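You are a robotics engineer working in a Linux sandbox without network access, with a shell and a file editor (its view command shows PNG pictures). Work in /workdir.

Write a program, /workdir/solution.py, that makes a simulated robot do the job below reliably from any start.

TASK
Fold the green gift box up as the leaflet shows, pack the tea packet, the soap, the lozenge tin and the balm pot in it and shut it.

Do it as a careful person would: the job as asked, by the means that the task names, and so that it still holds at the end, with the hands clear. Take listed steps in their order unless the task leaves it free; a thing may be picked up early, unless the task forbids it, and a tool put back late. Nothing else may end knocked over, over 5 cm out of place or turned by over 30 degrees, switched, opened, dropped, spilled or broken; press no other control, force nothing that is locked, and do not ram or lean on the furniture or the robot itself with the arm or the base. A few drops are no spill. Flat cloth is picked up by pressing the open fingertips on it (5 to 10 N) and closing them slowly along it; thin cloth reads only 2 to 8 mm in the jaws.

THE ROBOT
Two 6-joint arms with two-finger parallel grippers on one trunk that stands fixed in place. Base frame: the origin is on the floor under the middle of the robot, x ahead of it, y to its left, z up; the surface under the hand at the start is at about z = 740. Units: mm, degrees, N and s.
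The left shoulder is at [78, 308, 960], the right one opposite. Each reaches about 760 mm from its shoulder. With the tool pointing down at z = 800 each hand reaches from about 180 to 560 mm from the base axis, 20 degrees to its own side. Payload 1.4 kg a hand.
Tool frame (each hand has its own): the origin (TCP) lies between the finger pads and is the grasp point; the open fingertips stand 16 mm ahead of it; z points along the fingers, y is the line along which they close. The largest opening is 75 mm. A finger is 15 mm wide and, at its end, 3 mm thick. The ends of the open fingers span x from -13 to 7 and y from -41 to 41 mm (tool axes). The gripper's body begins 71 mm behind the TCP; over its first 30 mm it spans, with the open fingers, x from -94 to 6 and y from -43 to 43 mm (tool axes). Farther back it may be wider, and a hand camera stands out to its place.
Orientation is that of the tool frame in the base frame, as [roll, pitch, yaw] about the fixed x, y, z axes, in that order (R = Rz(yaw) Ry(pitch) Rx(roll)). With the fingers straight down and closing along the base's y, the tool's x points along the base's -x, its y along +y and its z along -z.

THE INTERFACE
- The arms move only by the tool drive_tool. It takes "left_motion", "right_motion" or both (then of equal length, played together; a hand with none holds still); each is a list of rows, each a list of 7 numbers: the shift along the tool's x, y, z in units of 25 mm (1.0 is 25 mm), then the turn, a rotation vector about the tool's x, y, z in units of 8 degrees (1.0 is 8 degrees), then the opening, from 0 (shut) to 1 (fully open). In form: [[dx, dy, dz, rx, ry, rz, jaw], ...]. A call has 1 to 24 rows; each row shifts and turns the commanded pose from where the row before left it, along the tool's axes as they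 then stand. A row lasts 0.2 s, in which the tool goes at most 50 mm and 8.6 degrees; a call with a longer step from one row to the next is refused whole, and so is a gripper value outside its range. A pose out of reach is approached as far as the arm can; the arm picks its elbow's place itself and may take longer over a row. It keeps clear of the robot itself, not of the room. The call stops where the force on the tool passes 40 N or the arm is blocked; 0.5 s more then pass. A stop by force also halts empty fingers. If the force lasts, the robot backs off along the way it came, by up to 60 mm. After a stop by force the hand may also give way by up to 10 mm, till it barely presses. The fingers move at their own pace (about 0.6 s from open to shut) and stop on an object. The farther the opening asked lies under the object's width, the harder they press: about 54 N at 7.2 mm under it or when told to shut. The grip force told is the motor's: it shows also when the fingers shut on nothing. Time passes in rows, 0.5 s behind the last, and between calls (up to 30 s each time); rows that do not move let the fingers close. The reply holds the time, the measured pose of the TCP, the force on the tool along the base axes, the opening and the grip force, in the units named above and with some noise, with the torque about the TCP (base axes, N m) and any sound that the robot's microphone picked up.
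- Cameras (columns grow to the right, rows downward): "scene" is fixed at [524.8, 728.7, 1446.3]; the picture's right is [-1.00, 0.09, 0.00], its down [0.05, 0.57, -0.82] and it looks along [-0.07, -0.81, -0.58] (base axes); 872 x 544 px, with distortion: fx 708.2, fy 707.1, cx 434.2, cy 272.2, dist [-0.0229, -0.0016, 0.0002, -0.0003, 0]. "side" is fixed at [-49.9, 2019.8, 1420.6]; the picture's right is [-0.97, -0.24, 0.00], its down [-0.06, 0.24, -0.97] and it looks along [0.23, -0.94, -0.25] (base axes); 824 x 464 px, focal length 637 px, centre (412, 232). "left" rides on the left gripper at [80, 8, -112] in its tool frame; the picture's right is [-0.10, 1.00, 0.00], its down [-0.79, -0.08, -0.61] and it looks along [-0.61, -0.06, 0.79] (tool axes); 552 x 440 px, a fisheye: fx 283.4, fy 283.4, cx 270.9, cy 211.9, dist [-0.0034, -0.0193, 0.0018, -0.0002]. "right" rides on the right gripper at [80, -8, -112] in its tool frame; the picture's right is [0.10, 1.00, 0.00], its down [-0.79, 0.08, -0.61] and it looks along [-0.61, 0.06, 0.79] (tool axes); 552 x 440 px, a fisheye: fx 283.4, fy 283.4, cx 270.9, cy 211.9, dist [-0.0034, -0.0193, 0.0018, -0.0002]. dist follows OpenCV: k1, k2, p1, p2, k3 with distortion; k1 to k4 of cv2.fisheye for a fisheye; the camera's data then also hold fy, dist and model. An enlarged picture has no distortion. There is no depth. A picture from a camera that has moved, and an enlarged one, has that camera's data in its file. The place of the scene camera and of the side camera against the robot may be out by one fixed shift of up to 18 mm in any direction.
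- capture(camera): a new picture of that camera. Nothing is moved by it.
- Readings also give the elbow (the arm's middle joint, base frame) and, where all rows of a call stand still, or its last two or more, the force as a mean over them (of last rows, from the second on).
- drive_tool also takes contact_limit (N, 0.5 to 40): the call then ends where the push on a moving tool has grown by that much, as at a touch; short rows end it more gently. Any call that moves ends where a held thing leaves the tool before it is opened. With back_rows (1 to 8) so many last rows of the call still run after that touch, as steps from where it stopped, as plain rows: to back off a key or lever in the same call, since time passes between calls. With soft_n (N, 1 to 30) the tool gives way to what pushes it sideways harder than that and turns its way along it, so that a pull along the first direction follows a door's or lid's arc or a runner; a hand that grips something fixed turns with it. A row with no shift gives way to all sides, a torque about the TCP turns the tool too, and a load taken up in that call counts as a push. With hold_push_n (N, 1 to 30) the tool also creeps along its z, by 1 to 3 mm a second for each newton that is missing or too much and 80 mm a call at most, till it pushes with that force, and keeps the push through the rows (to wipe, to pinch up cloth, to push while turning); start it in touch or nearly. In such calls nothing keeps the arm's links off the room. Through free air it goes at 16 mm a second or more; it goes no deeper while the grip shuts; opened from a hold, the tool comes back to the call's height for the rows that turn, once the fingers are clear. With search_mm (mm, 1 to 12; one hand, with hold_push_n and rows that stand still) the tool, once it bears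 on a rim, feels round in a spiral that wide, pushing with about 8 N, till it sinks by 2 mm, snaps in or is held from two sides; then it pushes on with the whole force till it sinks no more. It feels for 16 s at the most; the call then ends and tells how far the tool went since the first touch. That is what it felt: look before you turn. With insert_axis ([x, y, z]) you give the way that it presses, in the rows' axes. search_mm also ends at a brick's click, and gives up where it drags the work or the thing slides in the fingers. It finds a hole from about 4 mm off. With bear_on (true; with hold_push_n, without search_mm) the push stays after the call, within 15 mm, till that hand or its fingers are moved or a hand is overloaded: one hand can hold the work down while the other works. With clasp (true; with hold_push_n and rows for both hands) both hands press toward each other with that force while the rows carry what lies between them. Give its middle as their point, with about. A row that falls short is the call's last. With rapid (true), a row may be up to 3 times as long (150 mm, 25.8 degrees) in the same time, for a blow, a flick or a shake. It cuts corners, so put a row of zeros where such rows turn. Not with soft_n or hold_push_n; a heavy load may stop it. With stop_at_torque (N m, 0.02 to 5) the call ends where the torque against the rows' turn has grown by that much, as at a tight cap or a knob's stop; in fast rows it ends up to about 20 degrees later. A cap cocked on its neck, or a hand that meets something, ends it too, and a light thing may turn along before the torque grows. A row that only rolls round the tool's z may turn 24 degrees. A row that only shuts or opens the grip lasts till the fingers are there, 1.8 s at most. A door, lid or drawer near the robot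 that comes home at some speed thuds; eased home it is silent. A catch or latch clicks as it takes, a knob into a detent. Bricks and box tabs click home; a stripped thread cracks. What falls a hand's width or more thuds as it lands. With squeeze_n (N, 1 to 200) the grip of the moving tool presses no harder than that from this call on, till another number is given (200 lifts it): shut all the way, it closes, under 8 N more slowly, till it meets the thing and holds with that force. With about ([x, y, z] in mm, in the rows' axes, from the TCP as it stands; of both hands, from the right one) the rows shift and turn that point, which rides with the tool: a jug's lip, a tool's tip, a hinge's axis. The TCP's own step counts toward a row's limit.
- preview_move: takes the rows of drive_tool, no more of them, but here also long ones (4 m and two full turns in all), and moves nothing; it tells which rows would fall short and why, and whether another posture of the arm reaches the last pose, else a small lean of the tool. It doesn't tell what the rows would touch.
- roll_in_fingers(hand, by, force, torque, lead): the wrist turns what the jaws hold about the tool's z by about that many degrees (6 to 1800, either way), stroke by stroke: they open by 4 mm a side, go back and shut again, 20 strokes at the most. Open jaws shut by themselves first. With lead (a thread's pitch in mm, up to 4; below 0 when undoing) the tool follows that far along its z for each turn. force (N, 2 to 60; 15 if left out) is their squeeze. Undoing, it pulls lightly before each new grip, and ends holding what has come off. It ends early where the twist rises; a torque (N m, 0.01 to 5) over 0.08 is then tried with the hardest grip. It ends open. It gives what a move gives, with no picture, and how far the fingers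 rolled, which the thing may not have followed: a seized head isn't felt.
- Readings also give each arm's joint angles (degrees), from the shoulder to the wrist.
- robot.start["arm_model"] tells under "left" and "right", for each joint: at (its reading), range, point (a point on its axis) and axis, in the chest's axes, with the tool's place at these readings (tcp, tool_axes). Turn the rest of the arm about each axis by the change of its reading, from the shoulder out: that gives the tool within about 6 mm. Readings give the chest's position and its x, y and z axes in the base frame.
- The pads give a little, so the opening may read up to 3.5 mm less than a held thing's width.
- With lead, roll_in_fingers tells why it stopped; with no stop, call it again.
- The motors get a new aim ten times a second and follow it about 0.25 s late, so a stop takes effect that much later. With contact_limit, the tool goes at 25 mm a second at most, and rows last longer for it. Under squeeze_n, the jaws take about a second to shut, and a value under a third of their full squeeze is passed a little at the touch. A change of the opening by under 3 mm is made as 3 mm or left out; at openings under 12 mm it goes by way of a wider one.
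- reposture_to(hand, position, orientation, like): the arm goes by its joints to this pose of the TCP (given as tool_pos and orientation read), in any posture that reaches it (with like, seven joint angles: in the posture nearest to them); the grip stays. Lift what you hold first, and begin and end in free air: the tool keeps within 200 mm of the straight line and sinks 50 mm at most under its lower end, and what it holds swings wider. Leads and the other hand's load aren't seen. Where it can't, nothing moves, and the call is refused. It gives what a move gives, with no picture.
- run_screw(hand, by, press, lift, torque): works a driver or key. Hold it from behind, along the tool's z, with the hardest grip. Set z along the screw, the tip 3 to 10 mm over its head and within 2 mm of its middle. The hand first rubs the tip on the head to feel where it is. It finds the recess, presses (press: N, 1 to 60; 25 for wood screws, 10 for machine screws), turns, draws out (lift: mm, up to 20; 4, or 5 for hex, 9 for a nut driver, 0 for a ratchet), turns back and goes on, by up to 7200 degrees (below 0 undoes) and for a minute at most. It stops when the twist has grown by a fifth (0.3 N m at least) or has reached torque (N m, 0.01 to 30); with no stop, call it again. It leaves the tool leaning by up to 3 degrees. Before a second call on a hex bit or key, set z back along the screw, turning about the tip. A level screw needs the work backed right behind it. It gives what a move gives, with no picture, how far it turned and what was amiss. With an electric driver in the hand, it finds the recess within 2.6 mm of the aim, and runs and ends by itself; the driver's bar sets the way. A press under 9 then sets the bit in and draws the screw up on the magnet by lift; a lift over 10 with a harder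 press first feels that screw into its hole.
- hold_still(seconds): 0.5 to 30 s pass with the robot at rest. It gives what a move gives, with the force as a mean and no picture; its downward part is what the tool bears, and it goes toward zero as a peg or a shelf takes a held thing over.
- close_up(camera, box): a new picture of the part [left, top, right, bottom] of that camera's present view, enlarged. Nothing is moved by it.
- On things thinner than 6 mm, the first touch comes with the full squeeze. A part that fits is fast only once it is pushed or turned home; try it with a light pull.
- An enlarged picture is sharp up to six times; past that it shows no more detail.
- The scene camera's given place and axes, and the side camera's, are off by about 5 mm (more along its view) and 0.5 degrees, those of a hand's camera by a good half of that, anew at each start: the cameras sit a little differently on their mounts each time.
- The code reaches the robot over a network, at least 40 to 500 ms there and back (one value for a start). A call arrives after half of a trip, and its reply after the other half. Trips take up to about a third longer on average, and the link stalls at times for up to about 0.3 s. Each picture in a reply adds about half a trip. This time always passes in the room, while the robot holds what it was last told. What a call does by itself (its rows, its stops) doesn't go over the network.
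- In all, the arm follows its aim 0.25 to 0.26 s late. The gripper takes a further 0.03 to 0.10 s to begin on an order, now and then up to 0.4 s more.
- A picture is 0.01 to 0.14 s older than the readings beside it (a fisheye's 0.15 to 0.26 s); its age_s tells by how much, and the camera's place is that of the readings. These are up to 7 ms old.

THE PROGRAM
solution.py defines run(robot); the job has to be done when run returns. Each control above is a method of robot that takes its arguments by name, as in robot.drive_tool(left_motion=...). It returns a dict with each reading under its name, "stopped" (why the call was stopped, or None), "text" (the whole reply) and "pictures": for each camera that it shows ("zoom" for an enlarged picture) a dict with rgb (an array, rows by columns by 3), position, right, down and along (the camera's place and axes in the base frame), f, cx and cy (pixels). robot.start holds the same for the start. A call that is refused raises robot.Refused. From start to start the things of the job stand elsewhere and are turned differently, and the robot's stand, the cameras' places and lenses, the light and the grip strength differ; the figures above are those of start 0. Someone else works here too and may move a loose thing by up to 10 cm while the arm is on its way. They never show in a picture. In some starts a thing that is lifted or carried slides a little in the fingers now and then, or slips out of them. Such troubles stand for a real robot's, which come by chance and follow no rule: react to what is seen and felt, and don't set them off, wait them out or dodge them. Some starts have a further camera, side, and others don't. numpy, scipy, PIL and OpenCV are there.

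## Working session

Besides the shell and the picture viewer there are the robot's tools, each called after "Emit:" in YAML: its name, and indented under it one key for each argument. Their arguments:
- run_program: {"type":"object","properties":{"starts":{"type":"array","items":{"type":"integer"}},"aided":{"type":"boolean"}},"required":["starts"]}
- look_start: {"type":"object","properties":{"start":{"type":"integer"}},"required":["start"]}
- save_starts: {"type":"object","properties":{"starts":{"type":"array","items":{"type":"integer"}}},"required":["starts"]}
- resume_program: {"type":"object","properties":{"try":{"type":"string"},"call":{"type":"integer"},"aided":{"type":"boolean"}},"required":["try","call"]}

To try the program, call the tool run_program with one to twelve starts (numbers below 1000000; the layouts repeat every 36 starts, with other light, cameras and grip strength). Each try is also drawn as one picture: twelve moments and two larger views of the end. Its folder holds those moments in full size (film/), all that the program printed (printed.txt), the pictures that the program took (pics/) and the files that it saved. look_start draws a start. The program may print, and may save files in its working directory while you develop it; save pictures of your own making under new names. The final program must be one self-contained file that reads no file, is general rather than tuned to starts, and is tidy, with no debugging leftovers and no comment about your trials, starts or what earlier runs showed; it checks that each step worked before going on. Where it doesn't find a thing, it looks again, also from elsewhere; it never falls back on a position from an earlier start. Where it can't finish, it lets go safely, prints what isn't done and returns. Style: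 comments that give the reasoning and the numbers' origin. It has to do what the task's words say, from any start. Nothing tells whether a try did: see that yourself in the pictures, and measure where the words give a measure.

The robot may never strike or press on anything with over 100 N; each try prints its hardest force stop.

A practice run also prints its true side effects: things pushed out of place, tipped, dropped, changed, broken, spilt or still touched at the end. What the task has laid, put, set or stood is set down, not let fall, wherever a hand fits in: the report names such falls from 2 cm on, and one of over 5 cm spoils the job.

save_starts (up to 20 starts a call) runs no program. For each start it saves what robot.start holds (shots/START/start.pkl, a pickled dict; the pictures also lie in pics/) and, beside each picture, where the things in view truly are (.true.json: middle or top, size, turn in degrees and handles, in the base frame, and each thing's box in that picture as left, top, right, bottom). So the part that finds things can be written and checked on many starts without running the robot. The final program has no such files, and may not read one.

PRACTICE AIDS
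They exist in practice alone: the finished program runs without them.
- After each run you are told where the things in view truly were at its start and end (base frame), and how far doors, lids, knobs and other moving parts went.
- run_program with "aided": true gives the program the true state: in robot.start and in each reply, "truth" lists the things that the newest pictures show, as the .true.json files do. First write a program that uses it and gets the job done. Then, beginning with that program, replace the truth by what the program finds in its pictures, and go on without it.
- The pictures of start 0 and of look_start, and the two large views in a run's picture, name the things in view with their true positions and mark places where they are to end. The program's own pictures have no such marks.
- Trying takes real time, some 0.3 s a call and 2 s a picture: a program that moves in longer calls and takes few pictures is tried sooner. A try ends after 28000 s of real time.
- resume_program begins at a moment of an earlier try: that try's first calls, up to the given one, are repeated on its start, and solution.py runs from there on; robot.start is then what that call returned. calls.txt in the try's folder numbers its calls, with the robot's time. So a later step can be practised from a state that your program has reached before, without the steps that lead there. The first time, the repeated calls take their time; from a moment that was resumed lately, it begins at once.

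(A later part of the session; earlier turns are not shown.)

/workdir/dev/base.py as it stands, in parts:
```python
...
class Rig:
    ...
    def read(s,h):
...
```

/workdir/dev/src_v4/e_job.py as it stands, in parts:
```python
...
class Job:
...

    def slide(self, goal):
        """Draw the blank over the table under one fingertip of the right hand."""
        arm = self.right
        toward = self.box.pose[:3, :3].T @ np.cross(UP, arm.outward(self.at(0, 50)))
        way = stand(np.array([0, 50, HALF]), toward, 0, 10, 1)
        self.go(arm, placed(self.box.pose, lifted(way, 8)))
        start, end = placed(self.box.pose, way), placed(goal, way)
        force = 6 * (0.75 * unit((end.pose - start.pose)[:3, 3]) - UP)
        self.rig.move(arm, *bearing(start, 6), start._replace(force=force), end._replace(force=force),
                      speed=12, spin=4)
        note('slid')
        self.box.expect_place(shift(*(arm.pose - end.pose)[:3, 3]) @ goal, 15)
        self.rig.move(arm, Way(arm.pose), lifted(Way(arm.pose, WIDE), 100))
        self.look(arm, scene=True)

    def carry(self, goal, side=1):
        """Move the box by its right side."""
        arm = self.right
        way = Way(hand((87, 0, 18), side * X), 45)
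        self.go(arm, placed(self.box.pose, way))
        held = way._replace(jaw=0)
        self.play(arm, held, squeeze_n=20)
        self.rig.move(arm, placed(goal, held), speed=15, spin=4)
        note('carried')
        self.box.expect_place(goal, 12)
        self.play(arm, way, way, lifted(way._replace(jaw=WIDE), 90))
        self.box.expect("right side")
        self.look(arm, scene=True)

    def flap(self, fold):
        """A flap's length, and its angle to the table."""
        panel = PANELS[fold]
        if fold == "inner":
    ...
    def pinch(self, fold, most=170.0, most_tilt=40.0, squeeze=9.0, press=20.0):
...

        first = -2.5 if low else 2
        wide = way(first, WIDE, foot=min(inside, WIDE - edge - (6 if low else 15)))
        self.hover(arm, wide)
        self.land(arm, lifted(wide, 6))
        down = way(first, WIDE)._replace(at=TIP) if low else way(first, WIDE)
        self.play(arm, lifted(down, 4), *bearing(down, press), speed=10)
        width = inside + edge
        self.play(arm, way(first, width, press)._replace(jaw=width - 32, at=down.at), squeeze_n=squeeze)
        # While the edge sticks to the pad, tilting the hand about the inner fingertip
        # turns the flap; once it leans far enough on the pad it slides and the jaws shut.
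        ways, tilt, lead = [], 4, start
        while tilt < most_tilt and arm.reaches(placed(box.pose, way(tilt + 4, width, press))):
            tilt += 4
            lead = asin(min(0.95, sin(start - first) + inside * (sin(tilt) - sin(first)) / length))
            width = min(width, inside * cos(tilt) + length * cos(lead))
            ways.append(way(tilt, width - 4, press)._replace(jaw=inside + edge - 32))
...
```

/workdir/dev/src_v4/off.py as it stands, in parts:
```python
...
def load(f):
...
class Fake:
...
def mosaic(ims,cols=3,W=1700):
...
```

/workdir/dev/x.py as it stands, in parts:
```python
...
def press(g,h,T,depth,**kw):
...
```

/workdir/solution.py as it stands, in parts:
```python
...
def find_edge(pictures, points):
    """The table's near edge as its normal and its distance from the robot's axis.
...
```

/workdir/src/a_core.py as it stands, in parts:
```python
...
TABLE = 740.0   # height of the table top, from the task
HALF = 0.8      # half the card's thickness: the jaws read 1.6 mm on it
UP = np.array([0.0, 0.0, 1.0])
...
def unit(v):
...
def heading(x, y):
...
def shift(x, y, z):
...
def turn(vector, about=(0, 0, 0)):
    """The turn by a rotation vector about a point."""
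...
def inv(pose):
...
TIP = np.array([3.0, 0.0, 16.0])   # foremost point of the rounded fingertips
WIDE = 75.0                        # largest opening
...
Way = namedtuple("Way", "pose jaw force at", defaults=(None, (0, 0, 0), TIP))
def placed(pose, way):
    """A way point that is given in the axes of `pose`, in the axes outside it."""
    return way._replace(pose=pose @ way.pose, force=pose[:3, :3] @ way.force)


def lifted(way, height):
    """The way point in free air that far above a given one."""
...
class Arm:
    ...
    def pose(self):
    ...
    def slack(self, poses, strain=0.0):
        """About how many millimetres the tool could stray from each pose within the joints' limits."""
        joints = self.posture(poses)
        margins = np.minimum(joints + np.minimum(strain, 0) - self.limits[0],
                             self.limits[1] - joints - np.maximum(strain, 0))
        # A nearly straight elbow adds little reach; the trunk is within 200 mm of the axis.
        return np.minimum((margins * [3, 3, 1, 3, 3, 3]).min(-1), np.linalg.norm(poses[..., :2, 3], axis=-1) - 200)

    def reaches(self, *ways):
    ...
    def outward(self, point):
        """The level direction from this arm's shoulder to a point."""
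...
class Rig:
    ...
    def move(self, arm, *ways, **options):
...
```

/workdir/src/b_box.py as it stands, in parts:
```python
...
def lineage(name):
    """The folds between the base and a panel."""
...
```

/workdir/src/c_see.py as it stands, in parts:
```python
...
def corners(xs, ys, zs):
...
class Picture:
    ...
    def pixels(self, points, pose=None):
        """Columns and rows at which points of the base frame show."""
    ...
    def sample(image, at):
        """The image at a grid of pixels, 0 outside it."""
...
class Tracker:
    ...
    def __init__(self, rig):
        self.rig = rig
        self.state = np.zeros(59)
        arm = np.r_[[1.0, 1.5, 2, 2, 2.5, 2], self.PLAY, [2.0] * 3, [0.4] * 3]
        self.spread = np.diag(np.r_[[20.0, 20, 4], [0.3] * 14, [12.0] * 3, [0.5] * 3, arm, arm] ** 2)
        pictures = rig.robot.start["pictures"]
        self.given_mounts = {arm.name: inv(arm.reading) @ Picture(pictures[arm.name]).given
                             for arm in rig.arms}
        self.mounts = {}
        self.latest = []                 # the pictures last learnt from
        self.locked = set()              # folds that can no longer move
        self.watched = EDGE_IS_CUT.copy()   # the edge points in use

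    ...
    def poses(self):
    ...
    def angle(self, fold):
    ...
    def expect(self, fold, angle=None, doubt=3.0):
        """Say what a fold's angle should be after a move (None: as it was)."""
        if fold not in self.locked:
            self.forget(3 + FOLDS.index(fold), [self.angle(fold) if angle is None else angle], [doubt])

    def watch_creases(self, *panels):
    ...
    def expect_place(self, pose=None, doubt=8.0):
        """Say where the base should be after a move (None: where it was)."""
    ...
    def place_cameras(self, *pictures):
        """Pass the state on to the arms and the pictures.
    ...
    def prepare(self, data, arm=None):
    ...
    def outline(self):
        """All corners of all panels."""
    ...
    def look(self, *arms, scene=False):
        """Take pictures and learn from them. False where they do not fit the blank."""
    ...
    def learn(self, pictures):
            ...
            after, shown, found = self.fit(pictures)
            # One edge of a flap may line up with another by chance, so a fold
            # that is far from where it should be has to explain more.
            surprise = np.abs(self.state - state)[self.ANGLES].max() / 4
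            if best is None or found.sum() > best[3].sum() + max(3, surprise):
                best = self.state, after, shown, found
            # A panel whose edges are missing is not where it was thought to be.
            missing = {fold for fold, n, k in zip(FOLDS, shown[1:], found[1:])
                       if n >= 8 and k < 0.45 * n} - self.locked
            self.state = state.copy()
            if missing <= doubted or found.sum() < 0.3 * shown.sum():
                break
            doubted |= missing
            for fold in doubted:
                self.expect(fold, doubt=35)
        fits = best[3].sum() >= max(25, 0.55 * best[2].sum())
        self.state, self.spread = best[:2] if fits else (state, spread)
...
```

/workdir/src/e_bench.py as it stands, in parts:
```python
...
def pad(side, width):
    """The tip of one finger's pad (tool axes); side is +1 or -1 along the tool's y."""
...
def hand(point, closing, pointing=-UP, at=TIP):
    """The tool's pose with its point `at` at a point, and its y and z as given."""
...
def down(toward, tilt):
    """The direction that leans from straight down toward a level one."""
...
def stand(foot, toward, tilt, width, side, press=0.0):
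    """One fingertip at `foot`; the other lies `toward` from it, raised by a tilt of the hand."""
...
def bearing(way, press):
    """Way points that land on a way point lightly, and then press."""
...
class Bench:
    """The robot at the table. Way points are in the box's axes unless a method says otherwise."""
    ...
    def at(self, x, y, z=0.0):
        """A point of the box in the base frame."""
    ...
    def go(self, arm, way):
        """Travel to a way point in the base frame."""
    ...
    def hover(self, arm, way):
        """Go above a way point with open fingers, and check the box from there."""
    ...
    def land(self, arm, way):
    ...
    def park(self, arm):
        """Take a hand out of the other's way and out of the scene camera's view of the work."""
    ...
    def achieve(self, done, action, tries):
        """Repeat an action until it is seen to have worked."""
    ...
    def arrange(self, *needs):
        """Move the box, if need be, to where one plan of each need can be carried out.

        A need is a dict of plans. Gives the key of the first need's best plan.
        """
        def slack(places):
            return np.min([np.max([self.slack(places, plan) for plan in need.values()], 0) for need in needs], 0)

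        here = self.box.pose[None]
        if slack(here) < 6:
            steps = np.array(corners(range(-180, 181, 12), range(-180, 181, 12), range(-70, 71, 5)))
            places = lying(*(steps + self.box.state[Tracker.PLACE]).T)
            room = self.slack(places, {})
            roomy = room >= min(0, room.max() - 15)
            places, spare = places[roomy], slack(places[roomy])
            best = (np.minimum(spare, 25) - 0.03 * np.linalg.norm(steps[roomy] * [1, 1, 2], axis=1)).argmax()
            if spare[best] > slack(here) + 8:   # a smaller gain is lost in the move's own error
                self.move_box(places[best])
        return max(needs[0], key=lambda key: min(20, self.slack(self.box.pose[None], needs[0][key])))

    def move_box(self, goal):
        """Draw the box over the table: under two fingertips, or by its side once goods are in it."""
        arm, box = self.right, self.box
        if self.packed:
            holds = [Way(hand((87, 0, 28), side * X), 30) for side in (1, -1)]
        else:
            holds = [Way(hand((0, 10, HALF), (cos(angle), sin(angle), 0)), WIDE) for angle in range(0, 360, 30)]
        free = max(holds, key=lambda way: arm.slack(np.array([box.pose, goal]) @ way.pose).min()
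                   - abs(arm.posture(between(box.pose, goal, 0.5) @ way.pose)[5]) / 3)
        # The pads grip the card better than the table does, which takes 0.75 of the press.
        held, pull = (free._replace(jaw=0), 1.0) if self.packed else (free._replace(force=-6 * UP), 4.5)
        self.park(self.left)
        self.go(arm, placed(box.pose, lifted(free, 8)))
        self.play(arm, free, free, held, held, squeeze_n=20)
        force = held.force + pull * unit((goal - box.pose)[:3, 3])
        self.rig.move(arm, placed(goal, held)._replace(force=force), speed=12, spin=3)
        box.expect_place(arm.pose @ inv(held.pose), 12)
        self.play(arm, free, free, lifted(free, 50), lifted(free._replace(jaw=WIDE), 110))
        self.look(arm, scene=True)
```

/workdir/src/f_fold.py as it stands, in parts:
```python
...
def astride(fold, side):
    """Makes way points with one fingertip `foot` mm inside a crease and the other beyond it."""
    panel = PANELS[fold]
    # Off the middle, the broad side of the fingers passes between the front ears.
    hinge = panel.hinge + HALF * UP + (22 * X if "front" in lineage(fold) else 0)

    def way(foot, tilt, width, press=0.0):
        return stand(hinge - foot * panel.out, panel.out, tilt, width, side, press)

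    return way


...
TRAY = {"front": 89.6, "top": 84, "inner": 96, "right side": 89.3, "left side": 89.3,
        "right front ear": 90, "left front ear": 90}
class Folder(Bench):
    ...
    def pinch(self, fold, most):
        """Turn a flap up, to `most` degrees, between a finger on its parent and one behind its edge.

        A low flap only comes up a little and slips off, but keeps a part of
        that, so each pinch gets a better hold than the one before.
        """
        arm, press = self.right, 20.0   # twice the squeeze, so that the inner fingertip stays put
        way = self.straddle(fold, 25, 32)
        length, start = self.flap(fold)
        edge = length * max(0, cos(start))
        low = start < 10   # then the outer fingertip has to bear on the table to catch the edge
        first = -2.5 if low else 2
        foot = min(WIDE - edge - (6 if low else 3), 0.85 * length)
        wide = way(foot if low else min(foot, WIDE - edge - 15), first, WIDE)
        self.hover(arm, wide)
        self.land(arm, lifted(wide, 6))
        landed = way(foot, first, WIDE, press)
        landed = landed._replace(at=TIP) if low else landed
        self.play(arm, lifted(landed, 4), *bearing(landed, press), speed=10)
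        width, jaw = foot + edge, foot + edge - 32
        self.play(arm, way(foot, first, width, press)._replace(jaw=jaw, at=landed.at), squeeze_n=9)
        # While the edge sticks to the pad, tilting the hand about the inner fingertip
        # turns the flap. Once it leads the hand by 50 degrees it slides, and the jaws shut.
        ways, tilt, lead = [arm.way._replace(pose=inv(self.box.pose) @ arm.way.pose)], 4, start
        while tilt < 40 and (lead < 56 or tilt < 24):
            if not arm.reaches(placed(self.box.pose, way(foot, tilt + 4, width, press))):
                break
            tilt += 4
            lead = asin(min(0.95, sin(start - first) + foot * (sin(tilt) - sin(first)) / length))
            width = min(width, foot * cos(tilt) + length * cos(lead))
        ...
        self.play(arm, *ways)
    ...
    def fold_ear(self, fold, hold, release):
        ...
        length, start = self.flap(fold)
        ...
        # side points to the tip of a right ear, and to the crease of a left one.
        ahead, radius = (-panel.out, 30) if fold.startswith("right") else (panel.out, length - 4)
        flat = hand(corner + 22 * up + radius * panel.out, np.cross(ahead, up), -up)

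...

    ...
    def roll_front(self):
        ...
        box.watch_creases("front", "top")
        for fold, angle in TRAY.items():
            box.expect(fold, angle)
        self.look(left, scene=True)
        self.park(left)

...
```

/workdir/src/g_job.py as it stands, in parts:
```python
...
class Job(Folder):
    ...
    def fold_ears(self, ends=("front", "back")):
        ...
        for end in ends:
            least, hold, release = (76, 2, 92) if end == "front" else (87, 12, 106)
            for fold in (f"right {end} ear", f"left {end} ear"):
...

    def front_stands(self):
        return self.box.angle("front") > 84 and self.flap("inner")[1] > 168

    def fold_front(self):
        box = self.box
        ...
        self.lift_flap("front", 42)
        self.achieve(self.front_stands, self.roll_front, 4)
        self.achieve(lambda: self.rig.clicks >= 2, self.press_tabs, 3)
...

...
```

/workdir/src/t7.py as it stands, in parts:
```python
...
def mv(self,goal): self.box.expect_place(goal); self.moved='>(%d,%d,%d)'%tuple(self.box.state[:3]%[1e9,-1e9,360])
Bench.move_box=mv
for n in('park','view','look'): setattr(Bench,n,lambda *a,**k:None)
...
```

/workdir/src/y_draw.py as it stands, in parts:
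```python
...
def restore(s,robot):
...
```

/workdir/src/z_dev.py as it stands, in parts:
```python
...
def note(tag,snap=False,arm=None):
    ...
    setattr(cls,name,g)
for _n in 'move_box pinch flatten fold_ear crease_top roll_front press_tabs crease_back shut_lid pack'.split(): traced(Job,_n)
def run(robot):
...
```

```bash
cd /workdir/src && for s in 0 13 26; do echo; grep -E "NOTE|pinch" ../runs/051_start$s/log.txt | sed -E 's/.*NOTE.*row ([0-9]+).*left the tool.*/[r\1]/; s/^[0-9]+ pinch (\w+) \| [0-9]+ -[0-9]+ [0-9]+/\1>/' | cut -c1-50 | tr '\n' ' '; done; echo; cat ../runs/051_start13/calls.txt | sed -n 21,31p | cut -c1-150 | tr '\n' ' '; grep -E "seen|tilted" ../runs/027_start6/log.txt | sed -n 10,22p; python3 t3.py 051_start13 153 162
```

```text
rs> rs:7 rs> rs:30 rs> rs:67 ls> ls:5 ls> ls:20 ls> ls:34 ls> ls:64 inn> top:3 rs:79 lfe:87 inn>  inn> top:6 inn:2 rs:76 rfe:86 inn>  234  NOTE stopped in row 10 (right hand): the forc 226 pinch inn !! stopped in row 10 (right hand): t inn> top:9 inn:6 rfe:86 lfe:83 lbe:88 inn> top:11 inn:15 lfe:74 inn> inn:40 fro> fro:19 rfe:91 fro> fro:34 inn:36 fro> fro:50 top:41 rs:79 361  NOTE stopped in row 4 (right hand): the force [r1] 
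rs> rs:6 rs> rs:30 rs> rs:69 ls> ls:14 ls> ls:30 ls> ls:69 inn> rs:79 rfe:86 inn> rfe:83 inn> rs:77 rfe:80 inn>  inn> rfe:78 inn> rfe:76 inn> top:2 rfe:74 inn>  inn> inn:2 inn>  inn>  inn>  
rs> rs:19 rs> rs:30 45  NOTE stopped in row 4 (right hand): the force  38 pinch rs !! stopped in row 4 (right hand): the  ls>  ls>  ls> ls:6 ls> ls:17 ls> ls:29 ls> ls:68 inn> rs:77 inn>  inn> top:3 rfe:88 inn> inn:2 rs:74 rfe:85 inn> top:6 inn:4 rfe:80 lfe:85 inn> top:8 inn:12 lfe:73 inn> inn:30 inn> top:11 inn:42 fro> fro:20 top:49 inn:39 rfe:91 fro> fro:32 inn:36 fro> fro:52 top:41 rs:78 ls:78 396  NOTE left hand out of reach, approached as fa 397  NOTE left hand out of reach, approached as fa [r1] 
21 44.1 s drive_tool 22 44.4 s capture 23 46.1 s drive_tool 24 48.3 s drive_tool 25 49.6 s drive_tool 26 52.6 s drive_tool 27 56.3 s drive_tool 28 56.7 s capture 29 57.2 s close_up 30 60.2 s drive_tool 31 60.6 s capture 244 tilted 36 w62 r[28,-109,-0] lag[-6,1,1] F[6,-3,23] w36/0 | 406 -175 188 ls:92 lfe:90
248 seen | 413 -181 187 rs:80 rfe:81 ls:83 lfe:82
256 tilted 36 w62 r[23,-109,-1] lag[-1,1,2] F[-2,-2,20] w61/5 | 413 -179 187 top:22 inn:32
260 seen | 414 -182 187 top:6 inn:11
266 tilted 36 w60 r[24,-107,-0] lag[-2,4,1] F[2,-2,19] w55/6 | 414 -183 187 top:19 inn:46
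270 seen | 415 -188 187 top:7 inn:20 lfe:76
303 seen | 418 -186 187 ls:83
153 True (135, 135) 0.2 [ 356.7 -253.2 -177.4] [ 353.2 -253.9  182.8] fro:-0 top:0 inn:0 bac:-0 lid:0 tuc:-1 rs:83 rfe:88 rbe:97 rw:-3 ls:85 lfe:88 lbe:90 lw:-2
162 True (329, 362) 0.9 [ 366.2 -256.6 -177.1] [ 362.9 -258.1  182.9] fro:-0 top:2 inn:2(-0) bac:-0 lid:0 tuc:-1 rs:80 rfe:88(86) rbe:97 rw:-3 ls:85 lfe:88 lbe:90 lw:-2
```

```bash
cd /workdir/src && cat >> z_dev.py <<'E'
VERBOSE=SPLIT=False; SNAP_AT=()
_play=Bench.play
def play(self,arm,*ways,**o):
    import sys
    f=sys._getframe(1); tag=f'{f.f_code.co_name[:5]}{f.f_lineno-f.f_code.co_firstlineno}'
    for part in ([[w] for w in ways] if SPLIT and tag in SPLIT else [ways]):
        _play(self,arm,*part,**o)
        if VERBOSE: note(tag,tag in SNAP_AT,arm)
Bench.play=play
E
grep -n "def pinch" f_fold.py; grep -n "self.play(arm, \*ways)" f_fold.py; grep -n "squeeze_n=9" f_fold.py
cat > e1.py <<'E'
VERBOSE=TRUTH=True; SPLIT=('pinch31',); SNAP_AT=('pinch20',)
def script(j):
    for k in range(2): j.pinch('inner',106)
E
./mk e1.py 051.13 151
```

```text
56:    def pinch(self, fold, most):
87:        self.play(arm, *ways)
76:        self.play(arm, way(foot, first, width, press)._replace(jaw=jaw, at=landed.at), squeeze_n=9)
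resume 051_start13 151
```

Emit:
resume_program:
  try: "051_start13"
  call: 151
  aided: true

```text
start 13: the program ran to its end; ended at 393 s after 68 calls; force stops 0; side effects: none; picture: runs/052_start13/film.png
truly, at the start (base frame, mm): green gift box middle [381.0, -260.0, 741.0], turned -171.0 degrees; tea packet middle [403.0, -10.0, 758.0], turned -91.0 degrees; green gift box inside top [381.0, -261.0, 742.0], turned -171.0 degrees; soap middle [409.0, 86.0, 758.0], turned -91.0 degrees; lozenge tin middle [493.0, 81.0, 757.0], turned -91.0 degrees; balm pot middle [487.0, -15.0, 757.0], turned -93.0 degrees; green gift box back wall middle [397.0, -358.0, 741.0], turned to -0.0 degrees (shut 90.0, open 0.0); green gift box front wall middle [365.0, -161.0, 741.0], turned to -0.0 degrees (shut 90.0, open 0.0); green gift box right side middle [272.0, -277.0, 741.0], turned to -0.0 degrees (shut 90.0, open 0.0); green gift box left side middle [490.0, -242.0, 741.0], turned to 0.0 degrees (shut 90.0, open 0.0); green gift box wall top middle [361.0, -134.0, 741.0], turned to -0.0 degrees (shut 90.0, open 0.0); green gift box right back ear middle [288.0, -375.0, 741.0], turned to 0.0 degrees (shut 90.0, open 0.0); green gift box left back ear middle [506.0, -340.0, 741.0], turned to 0.0 degrees (shut 90.0, open 0.0); green gift box right front ear middle [256.0, -177.0, 741.0], turned to -0.0 degrees (shut 90.0, open 0.0); green gift box left front ear middle [474.0, -141.0, 741.0], turned to -0.0 degrees (shut 90.0, open 0.0); green gift box inner wall middle [356.0, -108.0, 741.0], turned to -0.0 degrees (shut 90.0, open 0.0)
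truly, at the end (base frame, mm): green gift box middle [374.0, -256.0, 741.0], turned -177.0 degrees; tea packet middle [403.0, -10.0, 758.0], turned -91.0 degrees; green gift box inside top [374.0, -258.0, 743.0], turned -177.0 degrees; soap middle [409.0, 86.0, 758.0], turned -91.0 degrees; lozenge tin middle [493.0, 81.0, 757.0], turned -91.0 degrees; balm pot middle [487.0, -15.0, 757.0], turned -93.0 degrees; green gift box inner wall middle [365.0, -103.0, 746.0], turned to 3.2 degrees (shut 90.0, open 0.0); green gift box right front ear middle [308.0, -188.0, 770.0], turned to 91.9 degrees (shut 90.0, open 0.0); green gift box wall top middle [367.0, -130.0, 742.0], turned to 3.5 degrees (shut 90.0, open 0.0); green gift box front wall middle [369.0, -157.0, 742.0], turned to 1.0 degrees (shut 90.0, open 0.0); green gift box left front ear middle [430.0, -180.0, 768.0], turned to 89.0 degrees (shut 90.0, open 0.0); green gift box right side middle [284.0, -262.0, 765.0], turned to 79.4 degrees (shut 90.0, open 0.0); green gift box left side middle [463.0, -251.0, 765.0], turned to 83.8 degrees (shut 90.0, open 0.0); goods board middle [448.0, 36.0, 744.0], turned -93.0 degrees; green gift box right back ear middle [314.0, -330.0, 770.0], turned to 95.8 degrees (shut 90.0, open 0.0); green gift box left back ear middle [441.0, -326.0, 768.0], turned to 89.0 degrees (shut 90.0, open 0.0)
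truly, parts that move: green gift box back wall turns from 90 (shut) to 0 (open) degrees: -0 at the start, -0.1 to 0.5 on the way, -0 at the end; green gift box front wall turns from 90 (shut) to 0 (open) degrees: -0 at the start, -0 to 1 on the way, 1 at the end; green gift box right side turns from 90 (shut) to 0 (open) degrees: -0 at the start, -0 to 144.1 on the way, 79.4 at the end; green gift box left side turns from 90 (shut) to 0 (open) degrees: 0 at the start, 0 to 142.6 on the way, 83.8 at the end; green gift box wall top turns from 90 (shut) to 0 (open) degrees: -0 at the start, -0 to 18.1 on the way, 3.5 at the end; green gift box right back ear turns from 90 (shut) to 0 (open) degrees: 0 at the start, -11.7 to 160.6 on the way, 95.8 at the end; green gift box left back ear turns from 90 (shut) to 0 (open) degrees: 0 at the start, -9.6 to 149.5 on the way, 89 at the end; green gift box right front ear turns from 90 (shut) to 0 (open) degrees: -0 at the start, -11.7 to 161.4 on the way, 91.9 at the end
```

```bash
cd /workdir/src && A=1 ./lg | cut -d'#' -f1; C=2 W=1200 python3 mos.py 's*'
```

```text
== 052_start13
153  look r  134/135 357 -253 183  
155 land1 r[27,-116,7] lag[-5,7,0] F[-4,-1,-0] w75/0 | 353 -254 183 rs:82 rfe:89 rbe:96 ls:84 lfe:88 lbe:90
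159 pinch18 r[23,-146,-1] lag[-1,0,0] F[2,1,21] w75/0 | 353 -254 183
161 pinch20 r[22,-145,-1] lag[-0,2,0] F[2,-1,24] w66/13 | 353 -251 183
163 pinch31 r[22,-145,-1] lag[-0,2,0] F[2,-2,19] w66/12 | 353 -251 183
165 pinch31 r[22,-112,0] lag[-0,3,0] F[2,-2,21] w65/8 | 353 -251 183 top:8 inn:7
167 pinch31 r[22,-112,0] lag[-0,3,0] F[3,-3,20] w64/6 | 353 -251 183 top:11 inn:10
169 pinch31 r[22,-114,0] lag[-0,6,0] F[-0,-1,16] w48/0 | 354 -253 183 top:1 inn:-0
171 pinch31 r[21,-115,0] lag[1,6,0] F[-1,-3,15] w38/0 | 354 -252 183
173 pinch31 r[22,-115,1] lag[0,6,0] F[2,-4,17] w38/0 | 354 -252 183
175 pinch31 r[25,-112,1] lag[-3,3,-0] F[4,-4,18] w38/0 | 355 -253 183 ls:88 lfe:92
177 pinch31 r[25,-109,1] lag[-3,0,0] F[8,-3,22] w37/0 | 357 -254 184 ls:92 lfe:99
179 pinch31 r[26,-107,1] lag[-4,-1,-0] F[7,-4,25] w37/0 | 357 -254 184
181 pinch31 r[20,-104,1] lag[2,-4,-0] F[6,-2,26] w37/0 | 362 -255 183 rfe:94 lfe:101
183 pinch39 r[20,-106,101] lag[2,-3,-2] F[3,2,-1] w75/0 | 364 -258 184 rs:80 rfe:89 ls:84 lfe:89
185  look rs  336/352 367 -257 184  
151 pinch inn | 364 -258 184
187  look r  163/163 367 -257 184  
189 land1 r[21,-107,10] lag[1,-1,-3] F[-1,-0,2] w75/0 | 364 -258 184
192 pinch18 r[23,-144,-1] lag[-1,-2,-0] F[-3,1,23] w75/0 | 364 -258 184
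194 pinch20 r[22,-142,-1] lag[-0,-1,0] F[-3,-5,21] w70/14 | 364 -256 184
196 pinch31 r[22,-143,-1] lag[-0,-0,0] F[-1,-3,21] w69/10 | 364 -256 184
198 pinch31 r[22,-108,0] lag[-0,-1,0] F[-0,-3,21] w69/7 | 364 -256 184 top:8 inn:7
200 pinch31 r[22,-108,0] lag[-0,-1,1] F[0,-2,20] w68/10 | 364 -256 184 top:11 inn:10
202 pinch31 r[22,-107,1] lag[-0,-1,0] F[4,-2,22] w68/6 | 364 -256 184 top:13 inn:13
204 pinch31 r[22,-107,0] lag[-0,-1,0] F[0,-2,22] w67/9 | 364 -256 184 top:17 inn:15 lfe:91
206 pinch31 r[23,-109,1] lag[-1,0,0] F[-0,-2,22] w64/7 | 364 -256 184 top:18 inn:18 ls:88 lfe:94
207  NOTE stopped in row 1 (right hand): the held thing left the tool; the commanded pose is now the measured one
209 pinch31 r[24,-109,0] lag[-2,1,0] F[5,-1,23] w36/0 | 369 -256 184 top:4 inn:3 ls:86 lfe:91
211 pinch31 r[25,-108,1] lag[-3,-0,0] F[3,-3,25] w36/0 | 369 -256 184 rfe:91 ls:88 lfe:94
213 pinch31 r[24,-103,1] lag[-2,-5,0] F[4,-0,26] w36/0 | 369 -256 184 rs:81 rfe:98 ls:91 lfe:101
215 pinch31 r[25,-101,1] lag[-3,-7,-0] F[9,-3,29] w36/0 | 369 -256 184 rfe:101
217 pinch39 r[18,-103,94] lag[4,-6,4] F[3,2,-1] w75/0 | 374 -256 183 rs:79 rfe:92 ls:84 lfe:89
219  look rs  329/348 377 -255 183  
185 pinch inn | 374 -256 183
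end 219 391.6 real 137
```

View /tmp/a.png

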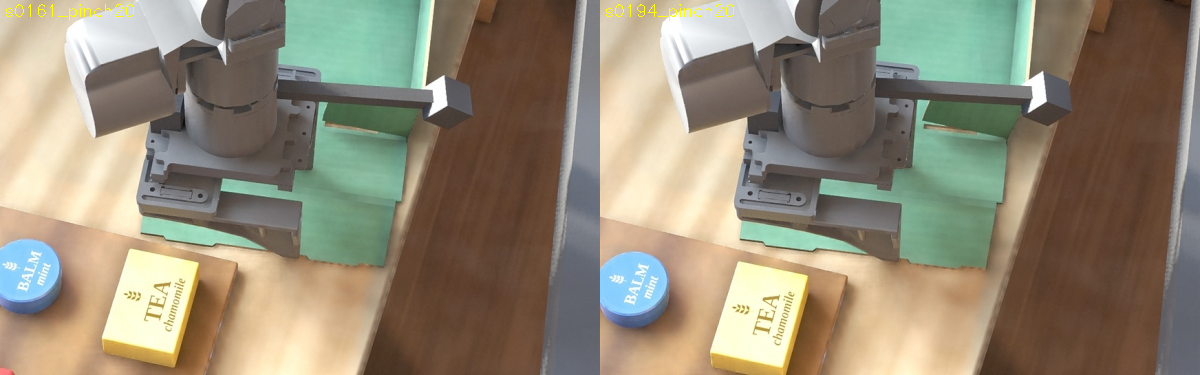

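```bash
cd /workdir/src
python3 - <<'E'
s=open('e_bench.py').read()
a=s.index('    def move_box')
s=s[:a]+'''    def slide(self, goal):
        """Draw the blank over the table under a fingertip, which cannot turn it."""
        arm, box = self.right, self.box
        across = np.cross(UP, arm.outward(self.at(0, 30))) @ box.pose[:3, :3]
        way = stand(np.array([0, 30, HALF]), across, 0, 10, 1)
        self.go(arm, placed(box.pose, lifted(way, 8)))
        # The pad grips the card better than the table does, which takes 0.75 of the press.
        force = 6 * (0.75 * unit((goal - box.pose)[:3, 3]) - UP)
        self.play(arm, *bearing(way, 6))
        self.rig.move(arm, *(placed(pose, way)._replace(force=force) for pose in (box.pose, goal)), speed=12)
        box.expect_place(shift(*(arm.pose - arm.way.pose)[:3, 3]) @ goal, 15)
        self.rig.move(arm, Way(arm.pose), lifted(Way(arm.pose, WIDE), 100))
        self.look(arm, scene=True)

    def carry(self, goal):
        """Move the box by its right side."""
        arm, box = self.right, self.box
        point = (87, 0, 28 if self.packed else 18)   # above the goods
        free = max((Way(hand(point, side * X, down(Y, tilt)), 40) for tilt in (0, 15, -15) for side in (1, -1)),
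                   key=lambda way: min(10, *arm.slack(np.array([box.pose, goal]) @ way.pose)))
        self.park(self.left)
        self.hover(arm, free)
        self.land(arm, free)
        self.play(arm, free._replace(jaw=0), squeeze_n=20)
        self.rig.move(arm, placed(goal, free._replace(jaw=0)), speed=15, spin=4)
        box.expect_place(goal, 12)
        self.play(arm, free, free, lifted(free, 40), lifted(free._replace(jaw=WIDE), 90))
        box.expect("right side")
        self.look(arm, scene=True)


'''
s=s.replace('''            steps = np.array(corners(range(-180, 181, 12), range(-180, 181, 12), range(-70, 71, 5)))
''','''            handle = self.box.angle("right side") > 70
            steps = np.array(corners(*[range(-180, 181, 12)] * 2, range(-70, 71, 5) if handle else [0]))
''').replace("self.move_box(places[best])","(self.carry if handle else self.slide)(places[best])")
open('e_bench.py','w').write(s)
s=open('a_core.py').read()
s=s.replace('''        # A nearly straight elbow adds little reach; the trunk is within 200 mm of the axis.
        return np.minimum((margins * [3, 3, 1, 3, 3, 3]).min(-1), np.linalg.norm(poses[..., :2, 3], axis=-1) - 200)
''','''        # A nearly straight elbow adds little reach. Nearer than 240 mm the hand may meet the trunk.
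        return np.minimum((margins * [3, 3, 0.7, 3, 3, 3]).min(-1), poses[..., 0, 3] - 240)
''')
open('a_core.py','w').write(s)
s=open('c_see.py').read()
s=s.replace('''        self.locked = set()              # folds that can no longer move
''','''        self.loose = set()               # folds that have been worked on
        self.locked = set()              # folds that can no longer move
''').replace('''        if fold not in self.locked:
''','''        if fold not in self.locked:
            self.loose.add(fold)
''').replace("if n >= 8 and k < 0.45 * n} - self.locked","if n >= 8 and k < 0.45 * n} & self.loose - self.locked")
open('c_see.py','w').write(s)
s=open('f_fold.py').read()
a=s.index('    # Off the middle'); b=s.index('    return way\n')
s=s[:a]+'''    # The fingers are wedges of 37 degrees: set upright, they pass between the front ears.
    aside = turn((0, -18 * ("front" in lineage(fold)), 0), TIP)

    def way(foot, tilt, width, press=0.0):
        standing = stand(panel.hinge + HALF * UP - foot * panel.out, panel.out, tilt, width, side, press)
        return standing._replace(pose=standing.pose @ aside)

'''+s[b:]
s=s.replace('''    def pinch(self, fold, most):''','''    def pinch(self, fold, most, outer=40, spin=2, squeeze=9):''')
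s=s.replace("landed = landed._replace(at=TIP) if low else landed","landed = landed._replace(at=pad(-np.sign(landed.at[1]), outer)) if low else landed")
s=s.replace("squeeze_n=9)","squeeze_n=squeeze)").replace("        self.play(arm, *ways)\n","        self.play(arm, *ways, spin=spin)\n")
s=s.replace("ways, tilt, lead = [arm.way._replace(pose=inv(self.box.pose) @ arm.way.pose)], 4, start","ways, tilt, lead = [way(foot, 4, width, press)._replace(jaw=jaw)], 4, start")
s=s.replace("arm, press = self.right, 20.0 ","arm, press = self.right, 18.0 ")
s=s.replace('''        ahead, radius = (-panel.out, 30) if fold.startswith("right") else (panel.out, length - 4)
        flat = hand(corner + 22 * up''','''        ahead, radius, height = (-panel.out, 30, 22) if fold.startswith("right") else (panel.out, length - 4, 28)
        flat = hand(corner + height * up''')
s=s.replace('''        for fold, angle in TRAY.items():
            box.expect(fold, angle)
''','''        for fold, angle in TRAY.items():   # anywhere between as it was and as it should be
            box.expect(fold, (box.angle(fold) + angle) / 2, 4 + abs(box.angle(fold) - angle) / 2)
''')
open('f_fold.py','w').write(s)
s=open('g_job.py').read()
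s=s.replace("(87, 12, 106)","(84, 12, 106)")
a=s.index('    def front_stands'); b=s.index('    def fold_front'); s=s[:a]+s[b:]
s=s.replace("self.achieve(self.front_stands,",'self.achieve(lambda: box.angle("front") > 80,')
open('g_job.py','w').write(s)
E
sed -i 's/move_box/slide carry/' z_dev.py; sed -i "s/w\[1:2\]==\['move_box'\]/w[1:2] in(['slide'],['carry'])/; s/print(f'; >{w\[2\]}',end='')/print(f'; >{\",\".join(w[4:7]) if w[3]==\"|\" else w[2]}',end='')/" lg; sed -i 's/Bench.move_box=mv/Bench.slide=Bench.carry=mv/' t7.py
cat >> off.py <<'E'
def replay(run,n):
    d=pickle.load(open(glob.glob(f'/workdir/runs/{run.replace(".","_start")}/'+(f'k{int(n):04d}' if str(n).isdigit() else f'g{int(n[:-1]):04d}{n[-1]}')+'.pk')[0],'rb'))
    j=restore(pickle.loads(d[0]),Fake(None))
    return (j,[j.box.prepare({**p,'rgb':cv2.imdecode(e,1)},a and getattr(j,a)) for p,e,a in d[1]],*d[2:])
def plan_view(p):
    x,y=np.meshgrid(np.arange(50,850,2.5),np.arange(300,-700,-2.5)); return np.uint8(p.sample(p.rgb*(.4+.6*p.clear[...,None]).astype('f4'),p.pixels(np.stack([x,y,x*0+TABLE],-1))))[:,:,::-1].copy()
E
cat > t8.py <<'E'
from off import *
ims=[]
for run in sys.argv[1:]:
    ps=[]
    for f in sorted(glob.glob(f'/workdir/runs/{run.replace(".","_start")}/k00[01]*.pk'))[1:]:
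        j,p,t=replay(run,int(f[-7:-3])); ps+=p
    j.box.place_cameras(*ps); n,d=find_edge(ps,j.box.outline()); print(run,round(heading(*n[:2])),round(d)); a=np.cross(UP,n)
    for p in ps:
        im=plan_view(p); f=lambda v:(int((v[0]-50)/2.5),int((300-v[1])/2.5)); cv2.line(im,f(n*d+a*900),f(n*d-a*900),(0,0,255),1); ims.append(im)
mosaic(ims,7,1750)
E
python3 t8.py 051.19 051.26 051.3; ./lg 052; python3 t7.py 20 32 19
```

```text
051.19 -25 307
051.26 4 303
051.3 3 322

== 052_start13; 155 land1 r[27,-116,7] lag[-5,7,0] F[-4,-1,-0] w75/0 rs:82 rfe:89 rbe:96 ls:84 lfe:88 lbe:90; 159 pinch18 r[23,-146,-1] lag[-1,0,0] F[2,1,21] w75/0; 161 pinch20 r[22,-145,-1] lag[-0,2,0] F[2,-1,24] w66/13; 163 pinch31 r[22,-145,-1] lag[-0,2,0] F[2,-2,19] w66/12; 165 pinch31 r[22,-112,0] lag[-0,3,0] F[2,-2,21] w65/8 top:8 inn:7; 167 pinch31 r[22,-112,0] lag[-0,3,0] F[3,-3,20] w64/6 top:11 inn:10; 169 pinch31 r[22,-114,0] lag[-0,6,0] F[-0,-1,16] w48/0 top:1 inn:-0; 171 pinch31 r[21,-115,0] lag[1,6,0] F[-1,-3,15] w38/0; 173 pinch31 r[22,-115,1] lag[0,6,0] F[2,-4,17] w38/0; 175 pinch31 r[25,-112,1] lag[-3,3,-0] F[4,-4,18] w38/0 ls:88 lfe:92; 177 pinch31 r[25,-109,1] lag[-3,0,0] F[8,-3,22] w37/0 ls:92 lfe:99; 179 pinch31 r[26,-107,1] lag[-4,-1,-0] F[7,-4,25] w37/0; 181 pinch31 r[20,-104,1] lag[2,-4,-0] F[6,-2,26] w37/0 rfe:94 lfe:101; 183 pinch39 r[20,-106,101] lag[2,-3,-2] F[3,2,-1] w75/0 rs:80 rfe:89 ls:84 lfe:89; 151 inn p=; 189 land1 r[21,-107,10] lag[1,-1,-3] F[-1,-0,2] w75/0; 192 pinch18 r[23,-144,-1] lag[-1,-2,-0] F[-3,1,23] w75/0; 194 pinch20 r[22,-142,-1] lag[-0,-1,0] F[-3,-5,21] w70/14; 196 pinch31 r[22,-143,-1] lag[-0,-0,0] F[-1,-3,21] w69/10; 198 pinch31 r[22,-108,0] lag[-0,-1,0] F[-0,-3,21] w69/7 top:8 inn:7; 200 pinch31 r[22,-108,0] lag[-0,-1,1] F[0,-2,20] w68/10 top:11 inn:10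; 202 pinch31 r[22,-107,1] lag[-0,-1,0] F[4,-2,22] w68/6 top:13 inn:13; 204 pinch31 r[22,-107,0] lag[-0,-1,0] F[0,-2,22] w67/9 top:17 inn:15 lfe:91; 206 pinch31 r[23,-109,1] lag[-1,0,0] F[-0,-2,22] w64/7 top:18 inn:18 ls:88 lfe:94; 209 pinch31 r[24,-109,0] lag[-2,1,0] F[5,-1,23] w36/0 top:4 inn:3 ls:86 lfe:91; 211 pinch31 r[25,-108,1] lag[-3,-0,0] F[3,-3,25] w36/0 rfe:91 ls:88 lfe:94; 213 pinch31 r[24,-103,1] lag[-2,-5,0] F[4,-0,26] w36/0 rs:81 rfe:98 ls:91 lfe:101; 215 pinch31 r[25,-101,1] lag[-3,-7,-0] F[9,-3,29] w36/0 rfe:101; 217 pinch39 r[18,-103,94] lag[4,-6,4] F[3,2,-1] w75/0 rs:79 rfe:92 ls:84 lfe:89; 185 inn p=; end 219 391.6 real 137
20 [ 120. -573.  445.   51.] rs:-45>(293,-167,181) f:-15 ls:20>(269,-167,176) ear:5>(317,-203,171) ear:27>(281,-287,176) ear:-14>(329,-179,171) ear:30>(293,-179,171) rw:-23>(209,-131,206) f:-4 lw:14>(305,-299,166) tuc:27>(305,-239,171) t:25>(317,-155,171)l30 s:26r22 l:26l15 b:26r15 2s
32 [ 112. -246.  490.  363.] ear:19>(216,-112,160) ear:-12>(360,-172,115) ear:15>(240,-100,165) roll:20>(300,-52,160) rw:-7>(456,-112,125) f:18>(420,-136,55) lw:22>(420,-112,120) tuc:16>(324,-40,165) tip:6>(300,-999999992,220) t:6l15 s:6l22 l:6l30 b:6r22 shut:16>(324,-16,200) 1s
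19 [ -38. -628.  565. -157.] rs:31>(396,-310,141) ear:26>(396,-322,151) ear:24>(324,-334,161) ear:25>(396,-322,161) roll:20>(324,-262,171) rw:25>(420,-262,171) tuc:28>(420,-250,161) t:25>(360,-238,121)r15 s:25r30 l:25l30 b:25r22 shut:17>(348,-214,176) 3s
```

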